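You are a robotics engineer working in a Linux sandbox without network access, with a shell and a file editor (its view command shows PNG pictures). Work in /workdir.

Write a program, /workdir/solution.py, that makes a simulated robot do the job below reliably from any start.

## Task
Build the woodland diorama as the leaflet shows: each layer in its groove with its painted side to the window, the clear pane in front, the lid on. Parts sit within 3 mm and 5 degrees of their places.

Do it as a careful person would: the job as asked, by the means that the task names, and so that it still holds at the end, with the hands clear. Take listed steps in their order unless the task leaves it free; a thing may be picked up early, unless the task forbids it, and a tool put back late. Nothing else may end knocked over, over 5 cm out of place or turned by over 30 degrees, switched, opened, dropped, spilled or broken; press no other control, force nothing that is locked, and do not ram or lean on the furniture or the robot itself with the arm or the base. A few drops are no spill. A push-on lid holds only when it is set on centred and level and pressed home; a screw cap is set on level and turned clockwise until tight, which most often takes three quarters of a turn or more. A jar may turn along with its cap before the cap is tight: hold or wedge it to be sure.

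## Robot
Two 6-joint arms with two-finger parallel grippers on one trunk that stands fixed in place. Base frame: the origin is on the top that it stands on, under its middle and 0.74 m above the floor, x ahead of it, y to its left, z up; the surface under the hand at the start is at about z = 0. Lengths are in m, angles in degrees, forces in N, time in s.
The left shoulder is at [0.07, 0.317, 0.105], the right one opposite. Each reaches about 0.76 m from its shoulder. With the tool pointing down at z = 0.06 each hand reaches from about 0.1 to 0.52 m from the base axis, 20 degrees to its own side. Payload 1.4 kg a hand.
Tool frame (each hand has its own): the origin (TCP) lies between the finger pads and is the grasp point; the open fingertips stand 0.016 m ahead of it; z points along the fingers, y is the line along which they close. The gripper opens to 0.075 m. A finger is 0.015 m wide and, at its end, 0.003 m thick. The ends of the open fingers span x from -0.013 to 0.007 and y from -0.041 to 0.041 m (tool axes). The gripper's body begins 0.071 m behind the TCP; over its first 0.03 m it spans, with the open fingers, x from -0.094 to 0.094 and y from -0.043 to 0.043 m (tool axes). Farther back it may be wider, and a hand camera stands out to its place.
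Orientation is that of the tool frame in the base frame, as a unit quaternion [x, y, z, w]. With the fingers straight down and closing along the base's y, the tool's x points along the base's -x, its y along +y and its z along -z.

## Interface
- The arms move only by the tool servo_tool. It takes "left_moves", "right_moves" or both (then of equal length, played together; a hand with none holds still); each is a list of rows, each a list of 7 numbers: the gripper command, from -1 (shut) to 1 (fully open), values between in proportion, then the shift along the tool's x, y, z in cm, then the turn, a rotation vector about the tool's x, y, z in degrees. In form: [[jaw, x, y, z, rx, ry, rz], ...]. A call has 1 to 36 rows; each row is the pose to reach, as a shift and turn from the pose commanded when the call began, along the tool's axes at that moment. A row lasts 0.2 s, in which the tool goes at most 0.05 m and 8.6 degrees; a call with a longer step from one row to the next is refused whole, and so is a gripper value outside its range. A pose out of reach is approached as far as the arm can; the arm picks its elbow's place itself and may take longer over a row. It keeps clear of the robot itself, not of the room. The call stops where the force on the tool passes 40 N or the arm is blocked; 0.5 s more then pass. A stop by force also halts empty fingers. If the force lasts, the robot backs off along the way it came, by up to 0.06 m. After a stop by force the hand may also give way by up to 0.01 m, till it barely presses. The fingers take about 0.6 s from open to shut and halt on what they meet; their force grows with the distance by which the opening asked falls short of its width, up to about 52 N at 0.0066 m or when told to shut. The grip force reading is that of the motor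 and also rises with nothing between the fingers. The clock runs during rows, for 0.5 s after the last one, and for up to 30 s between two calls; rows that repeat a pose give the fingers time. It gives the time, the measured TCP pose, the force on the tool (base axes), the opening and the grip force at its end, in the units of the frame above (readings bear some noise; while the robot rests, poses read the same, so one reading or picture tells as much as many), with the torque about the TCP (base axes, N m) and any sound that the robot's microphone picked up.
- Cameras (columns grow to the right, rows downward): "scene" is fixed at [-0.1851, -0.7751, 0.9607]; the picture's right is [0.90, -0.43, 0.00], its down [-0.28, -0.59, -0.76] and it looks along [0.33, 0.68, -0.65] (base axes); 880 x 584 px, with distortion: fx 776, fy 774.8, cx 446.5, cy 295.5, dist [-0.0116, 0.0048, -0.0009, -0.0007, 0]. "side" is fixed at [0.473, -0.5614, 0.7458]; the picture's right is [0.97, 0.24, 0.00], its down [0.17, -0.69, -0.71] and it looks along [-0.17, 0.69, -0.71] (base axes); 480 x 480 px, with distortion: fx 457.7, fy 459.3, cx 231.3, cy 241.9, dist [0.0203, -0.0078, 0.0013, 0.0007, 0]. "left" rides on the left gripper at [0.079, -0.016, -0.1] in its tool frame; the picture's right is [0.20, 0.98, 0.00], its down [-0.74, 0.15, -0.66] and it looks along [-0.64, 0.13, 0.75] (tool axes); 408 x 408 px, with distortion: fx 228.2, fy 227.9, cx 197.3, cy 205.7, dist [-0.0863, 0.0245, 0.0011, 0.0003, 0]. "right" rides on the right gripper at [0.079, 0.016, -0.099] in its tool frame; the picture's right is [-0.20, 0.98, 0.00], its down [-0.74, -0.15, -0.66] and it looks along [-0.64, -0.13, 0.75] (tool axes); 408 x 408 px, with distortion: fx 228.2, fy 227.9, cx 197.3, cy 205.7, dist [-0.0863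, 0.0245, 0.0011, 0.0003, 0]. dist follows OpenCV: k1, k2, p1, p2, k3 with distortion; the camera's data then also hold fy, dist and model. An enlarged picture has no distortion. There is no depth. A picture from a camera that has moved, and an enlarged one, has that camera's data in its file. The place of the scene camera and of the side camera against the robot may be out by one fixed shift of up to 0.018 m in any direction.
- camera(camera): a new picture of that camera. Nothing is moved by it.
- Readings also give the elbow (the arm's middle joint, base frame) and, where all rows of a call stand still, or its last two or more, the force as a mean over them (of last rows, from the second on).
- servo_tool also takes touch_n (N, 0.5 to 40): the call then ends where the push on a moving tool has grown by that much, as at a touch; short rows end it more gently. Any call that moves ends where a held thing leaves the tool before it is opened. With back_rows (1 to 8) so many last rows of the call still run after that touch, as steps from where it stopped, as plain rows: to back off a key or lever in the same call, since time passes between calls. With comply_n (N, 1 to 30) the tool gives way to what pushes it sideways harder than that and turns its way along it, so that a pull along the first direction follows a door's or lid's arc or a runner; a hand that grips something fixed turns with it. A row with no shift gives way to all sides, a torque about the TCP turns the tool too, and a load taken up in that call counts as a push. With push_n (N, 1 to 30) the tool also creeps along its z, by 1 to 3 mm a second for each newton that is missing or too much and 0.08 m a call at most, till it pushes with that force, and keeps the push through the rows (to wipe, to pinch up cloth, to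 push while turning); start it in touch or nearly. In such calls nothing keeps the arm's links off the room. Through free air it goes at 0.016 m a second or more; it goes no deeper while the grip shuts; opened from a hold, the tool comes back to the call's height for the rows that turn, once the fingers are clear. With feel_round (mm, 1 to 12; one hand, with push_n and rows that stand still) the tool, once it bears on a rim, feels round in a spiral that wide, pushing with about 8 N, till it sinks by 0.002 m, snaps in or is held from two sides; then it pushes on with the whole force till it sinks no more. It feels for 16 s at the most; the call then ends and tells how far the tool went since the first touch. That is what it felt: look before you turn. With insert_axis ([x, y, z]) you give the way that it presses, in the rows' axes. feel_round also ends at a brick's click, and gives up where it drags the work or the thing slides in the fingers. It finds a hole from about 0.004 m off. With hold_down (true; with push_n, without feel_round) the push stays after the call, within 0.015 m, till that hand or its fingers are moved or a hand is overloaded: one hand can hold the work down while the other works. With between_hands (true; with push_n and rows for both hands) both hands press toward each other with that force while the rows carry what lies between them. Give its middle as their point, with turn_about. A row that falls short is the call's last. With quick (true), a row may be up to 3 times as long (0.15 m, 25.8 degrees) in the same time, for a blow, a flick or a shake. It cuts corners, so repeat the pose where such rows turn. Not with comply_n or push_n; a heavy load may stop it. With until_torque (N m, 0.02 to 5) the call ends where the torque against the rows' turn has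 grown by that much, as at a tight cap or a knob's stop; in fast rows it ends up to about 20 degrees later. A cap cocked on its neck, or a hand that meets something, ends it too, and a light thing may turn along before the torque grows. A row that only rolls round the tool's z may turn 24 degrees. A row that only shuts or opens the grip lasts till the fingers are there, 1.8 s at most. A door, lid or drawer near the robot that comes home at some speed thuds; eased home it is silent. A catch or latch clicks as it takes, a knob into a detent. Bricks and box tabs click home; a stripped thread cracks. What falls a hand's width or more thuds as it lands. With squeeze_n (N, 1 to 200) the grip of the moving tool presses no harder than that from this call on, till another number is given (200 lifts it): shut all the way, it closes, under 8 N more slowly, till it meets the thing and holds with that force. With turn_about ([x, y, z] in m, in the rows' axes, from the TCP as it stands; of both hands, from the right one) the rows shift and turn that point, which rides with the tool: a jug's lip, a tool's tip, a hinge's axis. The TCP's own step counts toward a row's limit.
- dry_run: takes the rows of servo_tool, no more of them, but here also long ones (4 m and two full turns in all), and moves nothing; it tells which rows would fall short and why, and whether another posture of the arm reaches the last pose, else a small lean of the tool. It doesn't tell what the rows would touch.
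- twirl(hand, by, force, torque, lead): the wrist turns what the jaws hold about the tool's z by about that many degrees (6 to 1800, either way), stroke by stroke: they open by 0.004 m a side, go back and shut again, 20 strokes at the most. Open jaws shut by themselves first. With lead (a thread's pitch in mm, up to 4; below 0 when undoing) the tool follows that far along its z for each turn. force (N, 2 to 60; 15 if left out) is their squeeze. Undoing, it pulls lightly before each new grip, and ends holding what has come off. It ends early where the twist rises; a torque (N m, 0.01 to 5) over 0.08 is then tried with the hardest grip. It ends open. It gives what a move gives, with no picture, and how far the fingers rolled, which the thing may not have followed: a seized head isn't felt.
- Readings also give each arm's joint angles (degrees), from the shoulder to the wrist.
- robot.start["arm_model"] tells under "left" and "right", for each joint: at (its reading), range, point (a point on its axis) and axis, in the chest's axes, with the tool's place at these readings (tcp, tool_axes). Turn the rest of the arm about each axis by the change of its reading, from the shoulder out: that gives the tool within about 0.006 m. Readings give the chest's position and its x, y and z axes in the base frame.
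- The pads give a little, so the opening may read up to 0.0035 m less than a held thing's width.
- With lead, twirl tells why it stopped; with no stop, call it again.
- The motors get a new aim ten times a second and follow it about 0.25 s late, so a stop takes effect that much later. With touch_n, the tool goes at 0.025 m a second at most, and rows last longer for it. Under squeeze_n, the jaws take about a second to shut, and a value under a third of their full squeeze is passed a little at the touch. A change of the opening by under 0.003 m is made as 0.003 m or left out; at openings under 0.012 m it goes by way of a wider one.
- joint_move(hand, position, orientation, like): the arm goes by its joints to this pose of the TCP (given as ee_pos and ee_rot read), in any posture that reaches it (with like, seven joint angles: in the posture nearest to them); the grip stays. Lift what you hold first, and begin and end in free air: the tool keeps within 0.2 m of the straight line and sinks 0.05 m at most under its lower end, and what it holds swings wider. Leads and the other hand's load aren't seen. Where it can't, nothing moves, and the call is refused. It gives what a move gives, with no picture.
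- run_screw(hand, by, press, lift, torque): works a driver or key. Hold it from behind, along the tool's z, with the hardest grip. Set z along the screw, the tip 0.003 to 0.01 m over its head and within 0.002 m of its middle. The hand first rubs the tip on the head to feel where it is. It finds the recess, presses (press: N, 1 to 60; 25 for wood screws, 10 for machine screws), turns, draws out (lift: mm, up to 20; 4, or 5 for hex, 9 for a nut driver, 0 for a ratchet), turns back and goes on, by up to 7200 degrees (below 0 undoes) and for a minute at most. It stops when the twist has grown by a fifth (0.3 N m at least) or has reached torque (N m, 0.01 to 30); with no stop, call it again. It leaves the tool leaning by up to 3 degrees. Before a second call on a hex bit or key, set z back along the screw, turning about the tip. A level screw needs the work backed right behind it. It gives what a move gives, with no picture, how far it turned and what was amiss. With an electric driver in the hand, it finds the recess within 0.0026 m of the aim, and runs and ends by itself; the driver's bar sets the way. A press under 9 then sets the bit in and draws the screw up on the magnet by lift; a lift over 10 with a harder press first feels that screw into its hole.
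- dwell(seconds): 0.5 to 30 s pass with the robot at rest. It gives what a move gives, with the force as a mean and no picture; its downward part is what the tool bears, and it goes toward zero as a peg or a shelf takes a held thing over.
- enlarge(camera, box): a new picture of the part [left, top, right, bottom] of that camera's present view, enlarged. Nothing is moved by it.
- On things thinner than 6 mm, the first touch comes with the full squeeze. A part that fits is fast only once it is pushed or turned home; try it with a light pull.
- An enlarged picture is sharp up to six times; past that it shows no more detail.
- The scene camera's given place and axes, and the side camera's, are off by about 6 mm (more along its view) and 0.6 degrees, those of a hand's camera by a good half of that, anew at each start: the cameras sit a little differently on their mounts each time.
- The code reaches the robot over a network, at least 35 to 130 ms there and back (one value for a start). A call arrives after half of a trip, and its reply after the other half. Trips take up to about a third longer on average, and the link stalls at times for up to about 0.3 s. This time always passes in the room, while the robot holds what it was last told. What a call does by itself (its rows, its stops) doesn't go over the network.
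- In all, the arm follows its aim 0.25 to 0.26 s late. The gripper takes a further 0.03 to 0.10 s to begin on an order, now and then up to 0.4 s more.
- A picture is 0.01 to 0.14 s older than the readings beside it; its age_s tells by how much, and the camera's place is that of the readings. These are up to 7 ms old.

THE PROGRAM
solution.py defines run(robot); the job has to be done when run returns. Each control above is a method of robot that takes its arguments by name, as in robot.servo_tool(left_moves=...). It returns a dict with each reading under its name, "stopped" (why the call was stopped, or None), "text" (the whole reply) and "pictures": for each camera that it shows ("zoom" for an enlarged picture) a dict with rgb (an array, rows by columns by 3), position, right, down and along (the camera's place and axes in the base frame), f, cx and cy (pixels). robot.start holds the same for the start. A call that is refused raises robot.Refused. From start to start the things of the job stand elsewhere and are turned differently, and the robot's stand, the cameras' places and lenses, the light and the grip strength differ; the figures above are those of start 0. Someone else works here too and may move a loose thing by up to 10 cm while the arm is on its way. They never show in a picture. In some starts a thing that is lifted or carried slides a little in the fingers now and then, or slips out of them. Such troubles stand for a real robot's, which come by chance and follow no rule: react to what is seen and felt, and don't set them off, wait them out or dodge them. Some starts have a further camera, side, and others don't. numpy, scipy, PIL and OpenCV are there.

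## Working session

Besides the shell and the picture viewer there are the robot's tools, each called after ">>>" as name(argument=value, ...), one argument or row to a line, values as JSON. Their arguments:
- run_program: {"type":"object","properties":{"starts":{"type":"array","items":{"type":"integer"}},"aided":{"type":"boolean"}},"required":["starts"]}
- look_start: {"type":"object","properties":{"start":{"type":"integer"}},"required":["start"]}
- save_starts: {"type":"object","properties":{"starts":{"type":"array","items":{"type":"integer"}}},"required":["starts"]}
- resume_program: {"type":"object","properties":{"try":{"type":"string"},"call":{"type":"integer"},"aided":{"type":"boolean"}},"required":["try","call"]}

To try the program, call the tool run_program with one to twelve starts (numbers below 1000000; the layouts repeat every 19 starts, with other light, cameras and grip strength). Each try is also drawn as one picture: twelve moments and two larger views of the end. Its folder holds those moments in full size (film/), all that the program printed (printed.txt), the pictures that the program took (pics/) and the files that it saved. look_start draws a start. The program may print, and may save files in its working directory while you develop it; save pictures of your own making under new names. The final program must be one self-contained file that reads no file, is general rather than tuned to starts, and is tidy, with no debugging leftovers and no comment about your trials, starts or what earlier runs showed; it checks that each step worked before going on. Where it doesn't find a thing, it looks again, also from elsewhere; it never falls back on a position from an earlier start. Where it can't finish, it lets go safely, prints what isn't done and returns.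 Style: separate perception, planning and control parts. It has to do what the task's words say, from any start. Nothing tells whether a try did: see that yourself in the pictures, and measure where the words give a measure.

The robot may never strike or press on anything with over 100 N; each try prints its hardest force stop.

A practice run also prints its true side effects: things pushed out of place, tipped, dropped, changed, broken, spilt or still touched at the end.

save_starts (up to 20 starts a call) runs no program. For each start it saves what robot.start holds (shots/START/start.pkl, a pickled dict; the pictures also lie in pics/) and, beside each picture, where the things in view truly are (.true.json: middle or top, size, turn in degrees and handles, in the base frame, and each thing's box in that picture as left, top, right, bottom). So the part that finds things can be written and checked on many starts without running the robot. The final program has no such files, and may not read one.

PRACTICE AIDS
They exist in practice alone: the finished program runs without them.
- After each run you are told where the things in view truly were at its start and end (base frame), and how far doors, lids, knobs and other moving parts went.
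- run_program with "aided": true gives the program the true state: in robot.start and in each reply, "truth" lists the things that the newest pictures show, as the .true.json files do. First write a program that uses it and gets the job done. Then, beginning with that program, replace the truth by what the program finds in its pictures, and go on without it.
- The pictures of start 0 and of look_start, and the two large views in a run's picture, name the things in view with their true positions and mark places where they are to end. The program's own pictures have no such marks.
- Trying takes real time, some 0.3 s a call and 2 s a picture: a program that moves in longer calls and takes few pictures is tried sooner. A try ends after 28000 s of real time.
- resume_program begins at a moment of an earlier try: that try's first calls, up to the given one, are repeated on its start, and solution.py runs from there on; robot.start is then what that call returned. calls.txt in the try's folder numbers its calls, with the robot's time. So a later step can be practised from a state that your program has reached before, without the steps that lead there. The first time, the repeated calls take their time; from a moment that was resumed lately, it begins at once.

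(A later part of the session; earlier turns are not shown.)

```bash
cd /workdir; cat src/h_rescue.py src/k_hands.py src/l_job.py
```

```text
# ======================================================================
# Planning: picking up a layer that has fallen
# ======================================================================

# ways: the tool's poses on the part, from afar to the grip. held: its pose there once the part hangs in the fingers.
# press: how far the fingertips are pushed on into the ground if they get down to it.
Holds = namedtuple("Holds", "ways held opening press costs")
# lift: the shift that frees the part.
Rescue = namedtuple("Rescue", "cost hand way held opening press lift")
GRAZING = 0.003


def rim_frames(count):
    """Random frames on a layer's outline: x along it, z outward, y out of either face."""
    quarter, half = RANDOM.integers(4, size=count), np.array([LAYER_HALF, LAYER_HEIGHT / 2])
    along = RANDOM.uniform(-1, 1, count) * (half[quarter % 2] - 0.008)
    return (shift(z=LAYER_HEIGHT / 2) @ turn("y", 90 * quarter) @ shift(along, 0, half[1 - quarter % 2])
            @ turn("z", RANDOM.choice((0, 180), count)))


def rim_holds(opening=0.024, count=90000):
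    """Pinches on the faces. Where the gap under the rim is small, the tool is pitched and one finger scoops."""
    tilt, pitch = RANDOM.normal(0, 22, count).clip(-60, 60), RANDOM.uniform(-25, 50, count).clip(0)
    overlap, under = 0.004 * 6 ** RANDOM.random(count), RANDOM.uniform(-0.006, 0.009, count).clip(0.003 * (pitch < 25))
    rims, inward = rim_frames(count) @ turn("y", 180), turn("y", tilt)
    depth = shift(z=overlap - FINGERTIP) @ turn("z", RANDOM.choice((0, 180), count))
    tools = shift(y=-LAYER_FACE - under) @ turn("x", pitch) @ inward @ shift(y=opening / 2) @ depth
    before = pose(-(overlap + 0.005)[:, None] * inward[:, :3, 2]) @ tools
    ways = np.concatenate([before[:, None] @ shift(z=[-BACK_OFF, -0.008, -0.002]), tools[:, None]], 1, dtype=np.float32)
    astride = apply(tools, (0, 0, FINGERTIP))[:, 1] + opening / 2 * np.abs(tools[:, 1, 1]) > LAYER_FACE + 0.002
    lever = np.linalg.norm(rims[:, :3, 3] - LAYER_HEIGHT / 2 * UP, axis=1)
    costs = (tilt / 40) ** 2 * (1 + pitch / 20) + pitch / 15 + 0.03 / overlap - 200 * under + 20 * lever
    return Holds((np.float32(rims[:, None]) @ ways)[astride], (rims @ inward @ depth)[astride], opening, 0.0, costs[astride])


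@lru_cache(maxsize=None)
def room_map(name):
    """How far each mm of a layer's plane, from 0.1 m before its origin on, is from its material."""
    steps, eye = np.arange(-100, 150) / 1000, np.array([0, -100.0, 0])
    free = np.isinf(FALLEN_MODELS[name].first_hit(eye, corners(steps, [0], steps) - eye)[0]).reshape(len(steps), -1)
    return cv2.distanceTransform(np.uint8(free), cv2.DIST_L2, 5) / 1000


def room_at(name, points):
    cells = np.int32(1000 * points + 100.5).clip(0, len(room_map(name)) - 1)
    return room_map(name)[cells[..., 0], cells[..., 2]]


def bar_holds(name, opening, count=12000):
    """Pinches across a bar of the frame, with one finger in the window."""
    rims, steps = rim_frames(count), np.arange(1, 50) / 1000
    width = steps[(room_at(name, apply(rims, -steps[:, None] * UP)) > 0).argmax(1)]
    fitting = np.abs(opening - width - 0.019) < 0.007
    rims, width, count = rims[fitting], width[fitting], fitting.sum()
    tilt, pitch = RANDOM.normal(0, (22, 7), (count, 2)).clip(-45, 45).T
    through, fingers = RANDOM.uniform(-0.006, 0.008, count).clip(0), finger_balls(opening)
    tools = turn("x", 90) @ turn("z", RANDOM.choice((0, 180), count)) @ turn("x", pitch) @ turn("y", tilt)
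    tips = move_balls(tools @ shift(z=-FINGERTIP), fingers[fingers[:, 2] > PINCH])
    rise = (tips[..., 3] - tips[..., 1]).max(1) - LAYER_FACE - through
    tools = rims @ shift(0, rise, -width / 2) @ tools @ shift(z=-FINGERTIP)
    balls = move_balls(tools, fingers)
    room = np.hypot(room_at(name, balls[..., :3]), (np.abs(balls[..., 1]) - LAYER_FACE).clip(0)) - balls[..., 3]
    free = room.min(1) > 0.0015
    costs = 4 + (tilt / 30) ** 2 + (pitch / 6) ** 2 - 300 * through + 600 * (0.004 - room.min(1)).clip(0)
    return Holds(tools[free, None] @ shift(z=[-BACK_OFF, -0.018, -0.008, 0]), tools[free], opening, GRAZING, costs[free])


def reachable_holds(space, placed, holds, count=12):
    """The cheapest holds that an arm can get to, each with its cost. The fingertips may graze what is below."""
    joints = solve_joints(space.hand, placed @ holds.ways[:, -1])
    order = np.nonzero(joint_margin(joints) > 0)[0]
    costs = holds.costs[order] + (12 - space.margin(joints[order])).clip(0) / 4
    tips, needed, found = space.gripper[space.gripper[:, 2] > PINCH][::2], GRAZING + 0.0005 - holds.press / 2, []
    for batch in np.array_split(np.argsort(costs), len(order) // 150 + 1) if len(order) else ():
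        ways = shift(z=[0, 0, GRAZING, GRAZING]) @ placed @ holds.ways[order[batch]]
        joints = solve_joints(space.hand, ways)
        clearance = np.where(space.margin(joints).min(1) > 3, space.block_gaps(move_balls(ways[:, -1], tips)), -1)
        for step in -1, 0, 2, 1:
            hopeful = clearance > needed
            if hopeful.any():
                clearance[hopeful] = np.minimum(clearance[hopeful], space.clearance(joints[hopeful, step]))
        found += [(order[index], costs[index]) for index in batch[clearance > needed]]
        if len(found) >= count:
            break
    return found[:count]


def best_lift(space, name, tool, held):
    """The shift that frees a part best from a pose of the tool, and its cost."""
    normal = (tool @ inverse(held))[:3, 1]
    slants = np.r_[np.outer((0, -0.15, 0.15, -0.5, 0.5), normal), np.c_[circle(0.5)[::2], np.zeros(6)]]
    lifts = np.concatenate([length * unit(UP + slants) for length in (0.03, 0.06, 0.09, 0.13)])
    tools = pose(lifts[:, None] * np.array([[0.2], [0.6], [1]])) @ tool
    joints = solve_joints(space.hand, tools)
    easy = space.margin(joints).min(1) > 2
    if not easy.any():
        return UP, BARRED
    gaps = space.block_gaps(move_balls(tools[easy] @ inverse(held), part_balls(name)))
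    costs = ((gaps < 0) @ (0.5, 1, 10) + 150 * (0.02 - gaps[:, -1]).clip(0) + 12 * (1 - unit(lifts[easy])[:, 2])
             + BARRED * (space.clearance(joints[easy]).min(1) < 0.002))
    return lifts[easy][costs.argmin()], costs.min()


def grounded(world, name):
    """A loose part's pose, raised or lowered a little so that it just touches what it rests on."""
    rises = np.linspace(-0.004, 0.004, 17)
    poses = shift(z=rises) @ world.pose(name)
    gaps = Space(world, "left", 0.0, [name]).block_gaps(move_balls(poses, part_balls(name)))
    return poses[(np.abs(gaps) + 0.3 * np.abs(rises)).argmin()]


def plan_rescue(world, name):
    """The best way for either hand to pick up a layer, wherever it lies or leans."""
    placed, options = grounded(world, name), []
    for holds, hand in product([rim_holds(), bar_holds(name, 0.028), bar_holds(name, 0.042)], HANDS):
        space = Space(world, hand, holds.opening, (name, OTHER[hand]))
        for index, cost in reachable_holds(space, placed, holds):
            tool = placed @ holds.ways[index, -1]
            lift, lift_cost = best_lift(space, name, tool, holds.held[index])
            press = holds.press * (space.block_gaps(move_balls(shift(z=-0.0015) @ tool, space.gripper)) < 0)
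            options.append(Rescue(cost + lift_cost, hand, holds.ways[index], holds.held[index], holds.opening, press, lift))
    best = min(options, key=lambda option: option.cost, default=None)
    if best is None or best.cost >= BARRED:
        raise NoWay(f"the fingers cannot get at the {name}")
    return best


# ======================================================================
# Planning: a layer without a window that lies flat cannot be pinched. Both
# hands lift it by its edges and lay it across standing layers.
# ======================================================================

# track: poses of a frame under the layer's middle, with z up and x toward the left hand. tools: their poses in it.
Hoist = namedtuple("Hoist", "track tools")
CARRYING_HEIGHT, STAND_OFF = POST_TOP + 0.022, 0.008


@lru_cache(maxsize=None)
def edge_pushes(count=4000):
    """Poses in which a corner of the shut fingertips meets an edge that faces +x; the most upright come first."""
    yaw, lean, tilt = RANDOM.uniform((0, -25, -50), (360, 25, 50), (count, 3)).T
    turns = turn("z", yaw) @ turn("x", lean) @ turn("y", 180 + tilt)
    tips = apply(turns, np.r_[corners((-0.006, 0.004), both(0.003), [FINGERTIP]), corners((-0.016, 0.005), both(0.005), [0.004])])
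    corner = tips[np.arange(count), tips[..., 0].argmin(1)]
    height = corner[:, 2] - tips[..., 2].min(1)
    tools = (pose(height[:, None] * UP - corner) @ turns)[height < 0.0022]
    return tools[np.argsort(tools[:, 2, 2])]


def underside(placed):
    """A frame under the middle of a lying layer, with z up."""
    return placed @ shift(z=LAYER_HEIGHT / 2) @ turn("x", -90 * np.sign(placed[2, 1])) @ shift(z=-LAYER_FACE)


def shelves(world):
    """Points on top of two standing layers where a lying one would jut out over their ends."""
    tops = [world.pose(name) @ shift(z=LAYER_HEIGHT) for stand in ("case", *SLOTS) for name in world.riders(stand)
            if name in LAYERS]
    return [(a[:3, 3] + b[:3, 3]) / 2 + along * a[:3, 0] for a, b in combinations(tops, 2) for along in both(0.04)
            if 0.035 < gap(a, b)[0] < 0.05]


def plan_hoist(world, name, placed):
    """How both hands take a layer from a pose in which it lies to a shelf, or None."""
    spaces = {hand: Space(world, hand, 0.0, (name, OTHER[hand])) for hand in HANDS}

    def passable(hand, track, tools, room):
        joints = solve_joints(hand, track @ tools[:, None])
        easy = np.nonzero(spaces[hand].margin(joints).min(1) > 4)[0][:150]
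        return tools[[index for index in easy if spaces[hand].clearance(joints[index]).min() > room]]

    for quarter in RANDOM.permutation(4):
        start, half = underside(placed) @ turn("z", 90 * quarter), (LAYER_HALF, LAYER_HEIGHT / 2)[quarter % 2]
        yaw = np.degrees(np.arctan2(start[1, 0], start[0, 0]))
        above, load = on_table(*start[:2, 3], yaw, CARRYING_HEIGHT), move_balls(inverse(start) @ placed, part_balls(name))
        tools = {hand: turn("z", 90 - 90 * SIDE[hand]) @ shift(x=half) @ edge_pushes() for hand in HANDS}
        for hand in HANDS:
            rising = [shift(z=0.006) @ start @ shift(x=SIDE[hand] * STAND_OFF), *subdivided([start, above], 2)]
            tools[hand] = passable(hand, np.array(rising), tools[hand], 0.003)
        for shelf, spin in product(sorted(shelves(world), key=lambda point: np.linalg.norm(point - above[:3, 3])),
                                   (0, -30, 30, -60, 60)) if all(map(len, tools.values())) else ():
            track = [start, above, on_table(*shelf[:2], yaw + spin, CARRYING_HEIGHT), on_table(*shelf[:2], yaw + spin, shelf[2])]
            steps = subdivided(track, 3)[1:-1]
            if spaces["left"].block_gaps(move_balls(steps, load)).min() < 0.002:
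                continue
            for pair in product(*(passable(hand, steps[2:], tools[hand], 0.003)[::3] for hand in HANDS)):
                arms = [np.concatenate(arm_balls(hand, solve_joints(hand, steps[[0, -1]] @ tool), spaces[hand].gripper), -2)
                        for hand, tool in zip(HANDS, pair)]
                if ball_gaps(*arms).min() > 0.03:
                    return Hoist(np.array(track), dict(zip(HANDS, pair)))
    return None


# ======================================================================
# Control: handling the parts
# ======================================================================

EASY_STRAIN, LIGHT_SQUEEZE, EDGE_PRESS, FACE_PINCH = 0.005, 15, 0.007, 0.005


class Hands:
    def __init__(self, world, scout, arms):
        self.world, self.scout, self.arms = world, scout, arms
        self.tried = {name: [] for name in SEATS}

    def close_on(self, hand, name):
        """Shut the fingers on a part, and make sure that it is between them."""
        world = self.world
        before = world.relative(name, hand)
        self.arms.open_to(hand, 0.0)
        if self.arms.empty(hand) or not -0.003 < handling_of(name).width - self.arms.width(hand) < 0.0037:
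            raise Trouble(f"the fingers missed the {name}")
        if name == "lid":
            knob = apply(before, (0, 0, KNOB_MIDDLE))
            world.put(name, hand, shift(y=-knob[1]) @ before, spread(2, 3))
        else:
            normal = before[:3, 1]
            flat = twist_to_pose(np.r_[0, 0, 0, np.cross(normal, (0, np.sign(normal[1]), 0))]) @ before
            world.put(name, hand, shift(y=-flat[1, 3]) @ flat, spread((2, 0.3, 2), (0.3, 1, 0.4)))

    def back_off(self, hand, name):
        """Let go and withdraw. A finger that reaches through a layer's window has little room."""
        arms, wide = self.arms, handling_of(name).wide
        arms.open_to(hand, arms.width(hand) + 0.016 if FACE_PINCH < arms.width(hand) < 0.033 else wide)
        arms.glide(hand, [self.world.pose(hand) @ shift(z=-BACK_OFF)], CAREFUL)

    def pick(self, name):
        """Take a part that stands upright. If that fails, the part is left there and the hand withdraws."""
        world, scout, arms, handling = self.world, self.scout, self.arms, handling_of(name)
        hand, tool = choose_grip(world, name, self.tried[name])
        self.tried[name].append((hand, tool))
        stand, free = world.things[name], len(handling.lifting) - 1
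        group = [stand.parent, name] if stand.parent else [name]
        track = lifting_track(world, hand, name, tool)
        scout.post_watcher(hand, name, tool, solve_joints(hand, track[[0, -1]]))
        arms.open_to(hand, handling.wide)
        arms.travel(hand, solve_joints(hand, track[free]))
        world.doubt(group[0], NUDGED)
        scout.confirm(group, hand)
        track = lifting_track(world, hand, name, tool)
        try:
            arms.glide(hand, track[free::-1], CAREFUL)
            scout.confirm(group, hand)
            track = lifting_track(world, hand, name, tool)
            arms.settle(hand, track[0])
            self.close_on(hand, name)
            arms.glide(hand, track[1:4], GENTLE)
            if stand.parent and arms.strain(hand) > EASY_STRAIN and scout.in_place(stand.parent) is False:
                arms.glide(hand, track[2::-1], GENTLE)
                raise Trouble(f"the {name} sticks in its stand")
        except Trouble:
            arms.open_to(hand, handling.wide)
            if world.holder(name):
                world.put(name, *stand, IN_SLOT)
            arms.glide(hand, track[3:free + 1], CAREFUL)
            raise
        arms.glide(hand, track[4:], CAREFUL)

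    def pick_up(self, name, rescue, squeeze):
        """Take a fallen thing in whatever way the fingers can get at it."""
        world, scout, arms = self.world, self.scout, self.arms
        hand, way = rescue.hand, world.pose(name) @ rescue.way
        arms.travel(OTHER[hand], viewpoint(world, OTHER[hand], world.outline(name), lambda ways: ways[:, 2],
                                           solve_joints(hand, way[[0, -1]])))
        arms.open_to(hand, rescue.opening)
        arms.travel(hand, solve_joints(hand, way[0]))
        world.doubt(name, NUDGED)
        scout.confirm([name], hand, 2)
        try:
            arms.glide(hand, world.pose(name) @ rescue.way[:2], CAREFUL)
            scout.confirm([name], hand, 2)
            way = world.pose(name) @ rescue.way
            arms.settle(hand, way[1])
            arms.glide(hand, shift(z=-rescue.press) @ way[2:], GENTLE)
            if not rescue.press:
                arms.settle(hand, way[-1])
            arms.open_to(hand, 0.0, squeeze)
            if arms.empty(hand):
                raise Trouble(f"the fingers missed the {name}")
        except Trouble:
            arms.open_to(hand, rescue.opening)
            arms.glide(hand, way[2::-1], CAREFUL)
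            raise
        world.put(name, hand, inverse(rescue.held), 3 * ROUGHLY)
        arms.glide(hand, [pose(rescue.lift) @ way[-1]], GENTLE)
        if arms.empty(hand):
            raise Trouble(f"the {name} did not come along")
        if arms.width(hand) < FACE_PINCH:
            arms.open_to(hand, 0.0)

    def hoist(self, name, hoist):
        """Lift a lying layer between the fingertips of both hands. The soft arms keep up the pressure."""
        world, scout, arms = self.world, self.scout, self.arms
        frame = inverse(world.pose(name)) @ hoist.track[0]
        apart = {hand: shift(x=SIDE[hand] * STAND_OFF) @ hoist.tools[hand] for hand in HANDS}
        for hand in HANDS:
            arms.open_to(hand, 0.0)
            arms.park(hand)
        for hand in HANDS:
            arms.travel(hand, solve_joints(hand, shift(z=BACK_OFF) @ hoist.track[0] @ apart[hand]))
        world.doubt(name, NUDGED)
        scout.confirm([name], "left", 2)
        for hand in HANDS:
            arms.glide(hand, shift(z=[BACK_OFF, STAND_OFF]) @ world.pose(name) @ frame @ apart[hand], CAREFUL)
        scout.confirm([name], "left", 2)
        start, *carrying, end = world.pose(name) @ frame, *hoist.track[1:]
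        paths = {}
        for hand in HANDS:
            arms.settle(hand, shift(z=STAND_OFF) @ start @ apart[hand])
            low, pressed = shift(z=-GRAZING) @ start, shift(x=-SIDE[hand] * EDGE_PRESS) @ hoist.tools[hand]
            paths[hand] = solve_joints(hand, subdivided(
                [world.pose(hand), low @ apart[hand], *(np.array([low, *carrying, end]) @ pressed),
                 end @ apart[hand], carrying[-1] @ apart[hand]], 8))
        world.put(name, None, end @ inverse(frame), ROUGHLY)
        arms.follow(paths, GENTLE)

    def hand_over(self, name):
        """Pass a layer to the other hand, in the air between the arms."""
        world, scout, arms, giver = self.world, self.scout, self.arms, self.world.holder(name)
        taker = OTHER[giver]
        place, tool = plan_handover(world, giver, name)
        arms.open_to(taker, LAYER_HANDLING.wide)
        arms.park(taker)
        arms.travel(giver, solve_joints(giver, place @ world.relative(giver, name)))
        arms.travel(taker, solve_joints(taker, place @ tool @ shift(z=-BACK_OFF)))
        scout.watch(name, giver, wanted=3)
        try:
            arms.glide(taker, world.pose(name) @ tool @ shift(z=[-BACK_OFF, 0]), CAREFUL)
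            scout.watch(name, giver)
            arms.settle(taker, world.pose(name) @ tool)
            self.close_on(taker, name)
        finally:
            self.back_off(OTHER[world.holder(name)], name)
        arms.park(giver)

    def way_in(self, hand, name):
        track = seating_track(self.world, hand, name, self.world.relative(hand, name))
        if track is None:
            raise NoWay(f"this grip does not take the {name} to its place")
        return track

    def seat(self, name):
        """Lower a held part into its place under the cameras, and let go."""
        world, scout, arms, handling = self.world, self.scout, self.arms, handling_of(name)
        hand = world.holder(name)
        scout.post_watcher(hand, name, world.relative(hand, name))
        arms.travel(hand, solve_joints(hand, self.way_in(hand, name)[-1]))
        scout.post_watcher(hand, name, world.relative(hand, name))
        world.doubt("case", NUDGED)
        scout.watch(name, OTHER[hand], ["case"])
        track = self.way_in(hand, name)
        arms.glide(hand, track[:-4:-1], GENTLE)
        try:
            scout.watch(name, OTHER[hand], ["case"])
            track = self.way_in(hand, name)
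            arms.settle(hand, track[-3], apply(world.relative(name, hand), MODELS[name].feet))
            arms.glide(hand, track[-4:-6:-1], GENTLE)
            scout.watch(name, OTHER[hand], ["case"])
            if (np.abs(world.off_seat(name)) > (0.004, 0.003, handling.seating[-4][0] - 0.003)).any():
                raise Trouble(f"the {name} caught on the rim")
            track = self.way_in(hand, name)
        except Trouble:
            arms.glide(hand, track[-3:], CAREFUL)
            raise
        arms.glide(hand, track[-6::-1], GENTLE)
        arms.open_to(hand, handling.narrow)
        world.put(name, "case", SEATS[name], LET_GO)
        arms.glide(hand, track[1:3], CAREFUL)

    def set_down(self, name):
        """Stand the case, or lay a part, on a free bit of the table."""
        world, arms, hand = self.world, self.arms, self.world.holder(name)
        above, tool = standing_way(world) if name == "case" else laying_way(world, name)
        arms.park(OTHER[hand])
        arms.travel(hand, solve_joints(hand, above), CAREFUL)
        arms.glide(hand, [shift(z=-HOVER) @ tool], GENTLE)
        world.put(name, None, world.pose(name), ROUGHLY)
        self.back_off(hand, name)


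# ======================================================================
# Control: the job, step by step
# ======================================================================

ATTEMPTS, MOST_REGRIPS = 12, 4


def persist(name, step, recover):
    """Try a step on a thing until it works, recovering from each setback."""
    for attempt in range(ATTEMPTS):
        try:
            if attempt:
                recover(name)
            return step(name)
        except Trouble as trouble:
            print(f"Setback: {trouble}.")
    raise Hopeless(f"the {name} could not be put in place")


class Job:
    def __init__(self, robot):
        self.world = World(robot.start)
        self.eyes, self.arms = Eyes(robot, self.world), Arms(robot, self.world)
        self.scout = Scout(self.world, self.eyes, self.arms)
        self.hands = Hands(self.world, self.scout, self.arms)
        self.done = []

    def check_seated(self, name):
        watcher = max(HANDS, key=lambda hand: self.eyes.marks_in_view(hand, name))
        self.scout.confirm(["case", name], watcher, 2)
        if self.world.off_seat(name)[:, 2].max() > 0.0028:
            raise Trouble(f"the {name} is not home")
        self.world.put(name, "case", SEATS[name], SEATED)

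    def take_stock(self, name):
        """After some trouble, find out anew where things are."""
        world, scout, hand = self.world, self.scout, self.world.holder(name)
        if hand and self.arms.empty(hand):
            world.put(name, None, shift(z=-0.03) @ world.pose(name), ROUGHLY)
        parent = world.things[name].parent
        if parent in HANDS:
            if name != "case":
                scout.locate("case")
            world.doubt_grip(name)
            if not self.eyes.look([name], scout.cameras(hand), 2)[0]:
                scout.find_in_fingers(name, hand)
            return
        if parent in SLOTS:
            scout.locate(parent)
            scout.locate("case")
            near = hands_by_nearness(world.middle(name))[0]
            scout.point_camera(near, name, 0.5)
            if self.eyes.look([parent, name], scout.cameras(near))[1]:
                return
        scout.find_fallen(name)
        if name in SEATS and np.less(gap(world.relative(name, "case"), SEATS[name]), (0.005, 4)).all():
            world.put(name, "case", SEATS[name], LET_GO)

    def retrieve(self, name):
        """Pick a fallen layer up, or else bring it to where that can be done."""
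        try:
            rescue = plan_rescue(self.world, name)
        except NoWay:
            hoist = plan_hoist(self.world, name, grounded(self.world, name))
            if hoist is None:
                raise
            self.hands.hoist(name, hoist)
            self.scout.find_fallen(name)
        else:
            self.hands.pick_up(name, rescue, LIGHT_SQUEEZE)
            self.scout.find_in_fingers(name, rescue.hand)

    def install(self, name):
        """Take a part from wherever it is now to its seat."""
        world, hands = self.world, self.hands
        for _ in range(MOST_REGRIPS + 2):
            self.scout.inspect_case()
            parent = world.things[name].parent
            if parent == "case":
                return self.check_seated(name)
            if parent not in HANDS:
                step = hands.pick if parent or name == "lid" else self.retrieve
            elif seating_track(world, parent, name, world.relative(parent, name)) is None:
                step = hands.set_down if name == "lid" else hands.hand_over
            else:
                step = hands.seat
            step(name)
        raise Trouble(f"no grip has taken the {name} to its place")

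    def stand_up(self, name):
        """Get the case upright, with its window toward the robot."""
        for _ in range(MOST_REGRIPS):
            if not self.world.holder(name):
                self.scout.inspect_case()
                if faces_robot(self.world.pose(name)):
                    return
                self.hands.pick_up(name, plan_case_lift(self.world), FULL_SQUEEZE)
            self.scout.watch(name, OTHER[self.world.holder(name)], wanted=3)
            self.hands.set_down(name)
            self.scout.find_fallen(name)
        raise Trouble("no grip has stood the case up")

    def build(self):
        self.scout.survey()
        persist("case", self.stand_up, self.take_stock)
        for name in SEATS:
            persist(name, self.install, self.take_stock)
            self.done.append(name)

    def finish(self):
        """Lay down whatever is still held, and take the hands clear."""
        for name in filter(self.world.holder, list(self.world.things)):
            with suppress(Trouble):
                self.hands.set_down(name)
        for hand in HANDS:
            with suppress(Trouble):
                self.arms.park(hand)


def run(robot):
    job = Job(robot)
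    try:
        job.build()
    except (Trouble, Hopeless) as reason:
        print(f"Gave up: {reason}. Not in place: " + ", ".join(name for name in SEATS if name not in job.done) + ".")
    job.finish()
```

```bash
cd /workdir; cat src/c_kit.py src/i_arms.py
```

```text
# ======================================================================
# The kit. A thing's x runs along the layers, y from the window to the
# back, z up from its underside.
# ======================================================================

# Materials. BACKGROUND may have any colour, and stands for tinted glass too. SCENERY is
# fine fretwork: it may hide things, and has no known edges.
(BACKGROUND, SCENERY, GLASS, DARK_WOOD, PALE_WOOD, PLYWOOD, FLOOR, BOARD, PAPER,
 BLUE, PURPLE, TEAL, GREEN, YELLOW, RED, BLACK, COPPER, ANY_PAINT) = range(18)

# The leaflet's order, from the back groove to the front one. The pane has a copper band on top.
LAYERS = {"blue layer": BLUE, "purple layer": PURPLE, "teal layer": TEAL, "green layer": GREEN,
          "yellow layer": YELLOW, "red layer": RED, "black layer": BLACK, "clear pane": COPPER}

GROOVE_PITCH, GROOVE_HALF, RIB_FACE, WALL_INSIDE, WALL_OUTSIDE = 0.02, 0.0026, 0.0598, 0.0659, 0.0738
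END_INSIDE, END_OUTSIDE, CASE_FLOOR, GROOVE_BOTTOM, CASE_RIM, POST_TOP = 0.08, 0.0858, 0.02, 0.0215, 0.103, 0.123
LAYER_HALF, LAYER_HEIGHT, LAYER_FACE, BAND_BOTTOM = 0.065, 0.1, 0.002, 0.088
BOARD_TOP, HOLDER_TOP, SLOT_PITCH = 0.008, 0.028, 0.045
SLOTS = {"rack": (np.arange(6) - 2.5) * SLOT_PITCH, "board": np.array([-0.122, -0.08])}
LID_SKIRT, LID_HEIGHT, KNOB_MIDDLE, KNOB_RADIUS = 0.025, 0.0309, 0.045, 0.013
LID_ON_BOARD = shift(y=0.042, z=BOARD_TOP)

# Where each part belongs in the case, in the order of the work.
SEATS = {name: shift(y=(3.5 - k) * GROOVE_PITCH, z=GROOVE_BOTTOM) for k, name in enumerate(LAYERS)}
SEATS["lid"] = shift(z=GROOVE_BOTTOM + LAYER_HEIGHT - LID_SKIRT)
EITHER_WAY_ROUND = ("clear pane", "lid")
# From some sides the case and the rack look much the same when they are shifted by a groove or a slot, or turned round.
PITCHES = {"case": GROOVE_PITCH, **dict.fromkeys(SLOTS, SLOT_PITCH)}
CASE_LOOKALIKES = [shift(y=grooves * GROOVE_PITCH) @ turn("z", way) for way in (0, 180) for grooves in range(-2, 3)]
RACK_LOOKALIKES = [shift(y=slots * SLOT_PITCH) for slots in range(-2, 3)]

# The lower rim of each layer's window, as x and z in mm, and the boxes (x, x, z, z) that fretwork fills.
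SKYLINES = {PURPLE: [(-54, 45.5), (-37, 60), (-22, 48), (-7, 56), (14, 43), (31, 50), (54, 41.5)],
            TEAL: [(-54, 30), (-36, 30), (0, 38), (28, 39.5), (54, 34.5)],
            GREEN: [(-54, 21), (-5, 24), (54, 19)], YELLOW: [(-54, 20), (-10, 17), (54, 17)],
            RED: [(-54, 14.5), (54, 14.5)], BLACK: [(-54, 12.5), (54, 12.5)], ANY_PAINT: [(-54, 12), (54, 12)]}
FRETWORK = {GREEN: [(-50, -9, 20, 61), (28, 53, 19, 57)], YELLOW: [(-12, 54, 15, 33)], RED: [(-47, -2, 14, 36)],
            BLACK: [(-54, -38, 12, 74), (-38, 44, 64, 74), (44, 54, 12, 74)], ANY_PAINT: [(-54, 54, 12, 74)]}
MOON, MOON_RADIUS = np.array([0.0235, 0.0615]), 0.007

# back is the material of the face toward +y, if that differs.
Solid = namedtuple("Solid", "corners material back", defaults=[None])


def corners(xs, ys, zs):
    return np.array(list(product(xs, ys, zs)), float)


def prism(outline, axis, ends):
    return np.array([np.insert(np.array(point, float), axis, end) for point in outline for end in ends])


def circle(radius):
    angles = np.radians(np.arange(0, 360, 30))
    return radius * np.c_[np.cos(angles), np.sin(angles)]


def block(xs, ys, zs):
    """An obstacle: the pose of its middle and its half sizes."""
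    points = corners(xs, ys, zs)
    return pose(points.mean(0)), np.ptp(points, axis=0) / 2


class Model:
    """How a thing looks (convex solids, with marks along their edges) and the blocks that it fills."""

    def __init__(self, solids, blocks, spacing=0.008, lowest_mark=-1.0):
        self.solids, self.blocks = solids, blocks
        everything = np.concatenate([solid.corners for solid in solids])
        self.bounds = corners(*zip(everything.min(0), everything.max(0)))
        self.feet = apply(blocks[0][0], corners(*map(both, blocks[0][1])))[::2]
        self.middle, self.radius = self.bounds.mean(0), np.linalg.norm(np.ptp(everything, axis=0)) / 2
        self.planes = [np.unique(ConvexHull(solid.corners).equations.round(8) + 0.0, axis=0) for solid in solids]
        self.materials = [np.where(planes[:, 1] > 0.99, solid.back or solid.material, solid.material)
                          for solid, planes in zip(solids, self.planes)]
        marks = []
        for solid, planes in zip(solids, self.planes):
            touching = (np.abs(solid.corners @ planes[:, :3].T + planes[:, 3]) < 1e-6).astype(int)
            for a, b in solid.corners[np.argwhere(np.triu(touching @ touching.T, 1) >= 2)]:
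                count = int(np.linalg.norm(b - a) / spacing + 0.8) * (solid.material > SCENERY)
                marks += [np.r_[a + (b - a) * (k + 0.5) / count, unit(b - a)] for k in range(count)]
        marks = np.array([mark for mark in marks if mark[2] > lowest_mark])
        marks = marks[np.unique((marks[:, :3] / 0.0005).round(), axis=0, return_index=True)[1]]
        self.points, self.tangents = marks[:, :3], marks[:, 3:]

    def first_hit(self, eye, rays):
        """The multiple of each ray at which it meets the thing (infinite if it misses), and the material."""
        depth, material = np.full(len(rays), np.inf), np.full(len(rays), BACKGROUND)
        near = np.nonzero(np.linalg.norm(np.cross(unit(rays), self.middle - eye), axis=1) < self.radius)[0]
        rays = rays[near].T
        for planes, kinds in zip(self.planes, self.materials) if len(near) else ():
            slope = planes[:, :3] @ rays + 1e-12
            cut = -(planes[:, :3] @ eye + planes[:, 3])[:, None] / slope
            entries = np.where(slope < 0, cut, 0)
            entry = entries.max(0)
            hit = (entry < np.where(slope > 0, cut, np.inf).min(0)) & (entry < depth[near])
            depth[near[hit]], material[near[hit]] = entry[hit], kinds[entries[:, hit].argmax(0)]
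        return depth, material


def case_model():
    low, front, back = 0.01, (-END_INSIDE, -END_OUTSIDE), (END_INSIDE, END_OUTSIDE)
    solids = [Solid(corners(both(0.08), both(0.092), (0, 0.0192)), DARK_WOOD),
              Solid(corners(both(RIB_FACE), both(END_INSIDE), (low, CASE_FLOOR)), FLOOR),
              Solid(corners(both(WALL_INSIDE), back, (low, CASE_RIM)), DARK_WOOD),
              Solid(corners(both(WALL_INSIDE), front, (low, 0.03)), DARK_WOOD),
              Solid(corners(both(WALL_INSIDE), front, (0.095, CASE_RIM)), DARK_WOOD),
              Solid(corners(both(RIB_FACE), (-0.084, -0.082), (0.029, 0.096)), BACKGROUND)]
    blocks = [block(both(0.08), both(0.092), (0, CASE_FLOOR)),
              block(both(WALL_OUTSIDE), front, (0, CASE_RIM)), block(both(WALL_OUTSIDE), back, (0, CASE_RIM))]
    for side in both(1):
        wall, rib = (side * WALL_INSIDE, side * WALL_OUTSIDE), (side * RIB_FACE, side * WALL_INSIDE)
        skin, shoulder = side * (RIB_FACE + 0.0001), CASE_RIM - 0.0047
        solids += [Solid(corners(wall, both(END_OUTSIDE), (low, CASE_RIM)), DARK_WOOD),
                   Solid(corners((side * 0.0558, wall[0]), front, (low, CASE_RIM)), DARK_WOOD)]
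        blocks.append(block((rib[0], wall[1]), both(END_OUTSIDE), (0, CASE_RIM)))
        for middle in np.arange(-4, 5) * GROOVE_PITCH:
            wide, narrow = (np.clip(middle + np.array(both(half)), -END_INSIDE, END_INSIDE)
                            for half in (GROOVE_PITCH / 2 - GROOVE_HALF, 0.0051))
            # A rib is pale, but its flanks lie in the groove's shadow.
            solids += [Solid(corners((rib[0], skin), wide, (CASE_FLOOR, shoulder)), PALE_WOOD),
                       Solid(corners((skin, rib[1]), wide, (CASE_FLOOR, shoulder)), DARK_WOOD),
                       Solid(np.r_[corners(rib, wide, [shoulder]), corners(rib, narrow, [CASE_RIM])], PALE_WOOD)]
        for end in both(1):
            post = (end * 0.0778, end * END_OUTSIDE)
            tip = corners((side * 0.0662, side * 0.071), (end * 0.078, end * 0.0828), [POST_TOP])
            solids.append(Solid(np.r_[corners(wall, post, (CASE_RIM, 0.1155)), tip], DARK_WOOD))
            blocks.append(block(wall, post, (0, POST_TOP)))
    return Model(solids, blocks, lowest_mark=0.002)


def layer_model(paint):
    faces, inner, bar = both(LAYER_FACE), 0.054, 0.074
    blocks = [block(both(LAYER_HALF), faces, (0, LAYER_HEIGHT))]
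    if paint == COPPER:
        return Model([Solid(corners(both(LAYER_HALF), faces, (BAND_BOTTOM, LAYER_HEIGHT)), paint)], blocks, 0.002)
    foot = 0.008 if paint in SKYLINES else LAYER_HEIGHT
    outlines = [[(side * x, z) for side in both(1) for x, z in ((0.062, 0), (LAYER_HALF, 0.003), (LAYER_HALF, foot))]]
    if paint in SKYLINES:
        skyline = np.array(SKYLINES[paint]) / 1000
        outlines += [product(both(LAYER_HALF), (bar, LAYER_HEIGHT))]
        outlines += [product((side * inner, side * LAYER_HALF), (foot, bar)) for side in both(1)]
        outlines += [(a, b, (a[0], foot), (b[0], foot)) for a, b in zip(skyline, skyline[1:])]
        extras = [Solid(corners(box[:2], faces, box[2:]), SCENERY) for box in np.array(FRETWORK.get(paint, [])) / 1000]
    else:
        extras = [Solid(prism(MOON + circle(MOON_RADIUS), 1, (-LAYER_FACE - 0.0001, 0)), PAPER)]
    return Model([Solid(prism(outline, 1, faces), paint, PLYWOOD) for outline in outlines] + extras, blocks, 0.004)


def stand_model(slots):
    holders = [Solid(corners(both(0.035), (y + side * GROOVE_HALF, y + side * 0.0086), (BOARD_TOP, HOLDER_TOP)),
                     PALE_WOOD) for y in slots for side in both(1)]
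    blocks = [block(both(0.035), (y - 0.0086, y + 0.0086), (0, HOLDER_TOP)) for y in slots]
    return Model([Solid(corners(both(0.1), both(0.14), (0, BOARD_TOP)), BOARD)] + holders,
                 [block(both(0.1), both(0.14), (0, BOARD_TOP))] + blocks, lowest_mark=0.006)


def lid_model():
    top = LID_SKIRT, LID_HEIGHT
    solids = [Solid(corners(both(0.061), both(0.0103), top), DARK_WOOD),
              Solid(corners(both(0.061), both(0.077), (0.0265, 0.0275)), BACKGROUND),
              Solid(prism(circle(KNOB_RADIUS), 2, (LID_HEIGHT, 0.055)), SCENERY)]
    for side in both(1):
        solids += [Solid(corners((side * 0.06, side * 0.079), both(0.091), top), DARK_WOOD),
                   Solid(corners(both(0.079), (side * 0.076, side * 0.091), top), DARK_WOOD),
                   Solid(corners((side * 0.075, side * 0.079), both(0.091), (0, LID_SKIRT)), DARK_WOOD),
                   Solid(corners(both(0.079), (side * 0.087, side * 0.091), (0, LID_SKIRT)), DARK_WOOD)]
    blocks = [block(both(0.079), both(0.091), (0, LID_HEIGHT)), block(both(0.012), both(0.012), (LID_HEIGHT, 0.055))]
    return Model(solids, blocks, 0.005)


def leaflet_model():
    """A sloping sheet on an easel; the wall stands right behind it."""
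    sheet = shift(y=-0.0965) @ turn("x", -27)
    middle, half = block(both(0.215), (0, 0.2), (0, 0.3))
    blocks = [(sheet @ middle, half), block(both(0.215), (0.03, 0.1), (0, 0.265))]
    return Model([Solid(apply(sheet, corners(both(0.21), (0, 0.001), (0, 0.297))), PAPER)], blocks)


MODELS = {"case": case_model(), "lid": lid_model(), "leaflet": leaflet_model(),
          **{name: stand_model(slots) for name, slots in SLOTS.items()},
          **{name: layer_model(paint) for name, paint in LAYERS.items()}}

# The faint edges of the pane's glass are only looked for when it has fallen.
FALLEN_MODELS = {**MODELS, "clear pane": Model(
    MODELS["clear pane"].solids + [Solid(corners(both(LAYER_HALF), both(LAYER_FACE), (0, BAND_BOTTOM)), GLASS)],
    MODELS["clear pane"].blocks, 0.004)}

# Stand-ins for the layers in the slots, until their paints are known.
UNKNOWN_LAYERS = {(stand, slot): shift(y=y, z=BOARD_TOP) for stand in SLOTS for slot, y in enumerate(SLOTS[stand])}
MODELS.update(dict.fromkeys(UNKNOWN_LAYERS, layer_model(ANY_PAINT)))


# ======================================================================
# Control: moving the arms so that their true poses are the wanted ones
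# ======================================================================

# How far a joint trails its command while it moves, and at most while it sticks.
JOINT_FRICTION = np.array([0.05, 0.18, 0.1, 0.38, 0.42, 0.5])
JOINT_STICTION = np.array([0.3, 0.5, 0.6, 0.8, 0.8, 0.8])
BRISK, CAREFUL, GENTLE = (0.038, 6.5), (0.015, 4.0), (0.005, 1.5)
FULL_SQUEEZE = 200


class Arms:
    def __init__(self, robot, world):
        self.robot, self.world, self.readings = robot, world, robot.start
        self.jaw = dict.fromkeys(HANDS, 1.0)
        self.aim_at_readings()

    def aim_at_readings(self):
        """At the start and after a stop, both arms are commanded to where they are."""
        self.aim = {hand: read_pose(self.readings, hand) for hand in HANDS}
        self.trim, self.aim_unknown = {hand: np.zeros(6) for hand in HANDS}, set()

    def rows(self, hand, aims):
        twists = pose_to_twist(inverse(self.aim[hand]) @ np.array(aims))
        return np.c_[np.full(len(aims), self.jaw[hand]), 100 * twists[:, :3], np.degrees(twists[:, 3:])].tolist()

    def send(self, aims, **options):
        """Command a row for each of some poses of one hand, or of both."""
        for first in range(0, max(map(len, aims.values())), 36):
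            batches = {hand: poses[first:first + 36] for hand, poses in aims.items()}
            try:
                self.readings = self.robot.servo_tool(
                    **{hand + "_moves": self.rows(hand, batch) for hand, batch in batches.items()}, **options)
            except self.robot.Refused as refusal:
                raise Trouble(f"a move was refused: {refusal}") from None
            self.world.note_readings(self.readings)
            self.aim.update({hand: batch[-1] for hand, batch in batches.items()})
            if self.readings["stopped"]:
                self.aim_at_readings()
                raise Trouble(self.readings["stopped"])
            if "hand out of reach" in self.readings["text"]:
                for hand in batches:
                    self.aim[hand], self.trim[hand] = read_pose(self.readings, hand), np.zeros(6)
                    self.aim_unknown.add(hand)
                raise Trouble("a move fell short")

    def aim_afresh(self, hand):
        """After a move that fell short the command is only roughly known. A joint move in free air sets it."""
        aim = self.aim[hand]
        with suppress(self.robot.Refused):
            self.readings = self.robot.joint_move(
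                hand=hand, position=aim[:3, 3].tolist(), orientation=Rotation.from_matrix(aim[:3, :3]).as_quat().tolist(),
                like=self.readings[hand + "_joint angles"])
            self.world.note_readings(self.readings)
            self.aim_unknown.discard(hand)

    def strain(self, hand):
        """How far something holds the soft arm off its command."""
        return gap(self.aim[hand], read_pose(self.readings, hand))[0]

    def follow(self, paths, pace):
        """Take one arm, or both in step, through true postures; pace is the longest shift and turn of a row."""
        dense, steps = {}, []
        for hand, path in paths.items():
            path = np.array([self.world.motors[hand], *self.world.motors_for(hand, np.array(path))])
            dense[hand] = np.concatenate([np.linspace(a, b, 30, endpoint=False) for a, b in zip(path, path[1:])] + [path[-1:]])
            tools = tool_pose(hand, dense[hand])
            steps.append(np.max(np.transpose(gap(tools[:-1], tools[1:])) / pace, 1))
        effort = np.r_[0, np.cumsum(np.max(steps, 0) + 1e-6)]
        ease = np.minimum.reduce([np.full(len(effort), 1.0), 0.35 + effort / 2, 0.25 + (effort[-1] - effort) / 2])
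        clock = np.r_[0, np.cumsum(np.diff(effort) / ease[1:])]
        ticks, aims = np.linspace(0, clock[-1], int(clock[-1]) + 2), {}
        for hand in paths:
            motors = np.array([np.interp(ticks, clock, joint) for joint in dense[hand].T]).T
            lead = JOINT_FRICTION * np.tanh(np.diff(motors, axis=0) / 0.04)
            aims[hand] = list(tool_pose(hand, (motors[1:] + lead + self.trim[hand]).clip(JOINT_LOW, JOINT_HIGH)))
        bridge = int(np.max([np.divide(gap(self.aim[hand], aims[hand][0]), BRISK) for hand in paths])) + 1
        self.send({hand: [blend(self.aim[hand], poses[0], k / bridge) for k in range(1, bridge)] + poses + poses[-1:] * 2
                   for hand, poses in aims.items()})

    def travel(self, hand, joints, pace=BRISK):
        """Go to a posture by a path that keeps clear of everything."""
        self.trim[hand] = np.zeros(6)
        if not np.allclose(joints, self.world.joints(hand)):
            space = Space(self.world, hand, self.world.opening[hand])
            self.follow({hand: space.path(self.world.joints(hand), joints)[1:]}, pace)
        if hand in self.aim_unknown:
            self.aim_afresh(hand)

    def park(self, hand):
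        self.travel(hand, raised(SIDE[hand] * 10))

    def glide(self, hand, tools, pace):
        """Take the tool through some poses in straight lines."""
        self.follow({hand: solve_joints(hand, subdivided([self.world.pose(hand), *tools]))}, pace)

    def settle(self, hand, tool, points=((0, 0, 0),)):
        """Work against friction and load until some points, in the tool's frame, are in place. Gives their miss."""
        wanted = self.world.motors_for(hand, solve_joints(hand, tool))
        for gain in 0.8, 0.6, 0.5, 0.5, 0:
            miss = np.linalg.norm(apply(tool, points) - apply(self.world.pose(hand), points), axis=1).max()
            lag = solve_joints(hand, self.aim[hand]) - self.world.motors[hand]
            self.trim[hand] = lag - lag.clip(-JOINT_STICTION, JOINT_STICTION)
            if miss < 0.0023 - 0.0015 * gain or not gain:
                return miss
            motors = self.world.motors[hand] + lag + (gain * (wanted - self.world.motors[hand])).clip(-2, 2)
            self.send({hand: [tool_pose(hand, motors.clip(JOINT_LOW, JOINT_HIGH))] * 3})

    def open_to(self, hand, opening, squeeze=FULL_SQUEEZE):
        self.jaw[hand], self.trim[hand] = 2 * opening / FULL_OPENING - 1, np.zeros(6)
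        self.send({hand: [self.aim[hand]] * 2}, squeeze_n=squeeze)

    def width(self, hand):
        return self.readings[hand + "_width"]

    def empty(self, hand):
        return self.jaw[hand] > -1 or self.width(hand) < 0.0015
```

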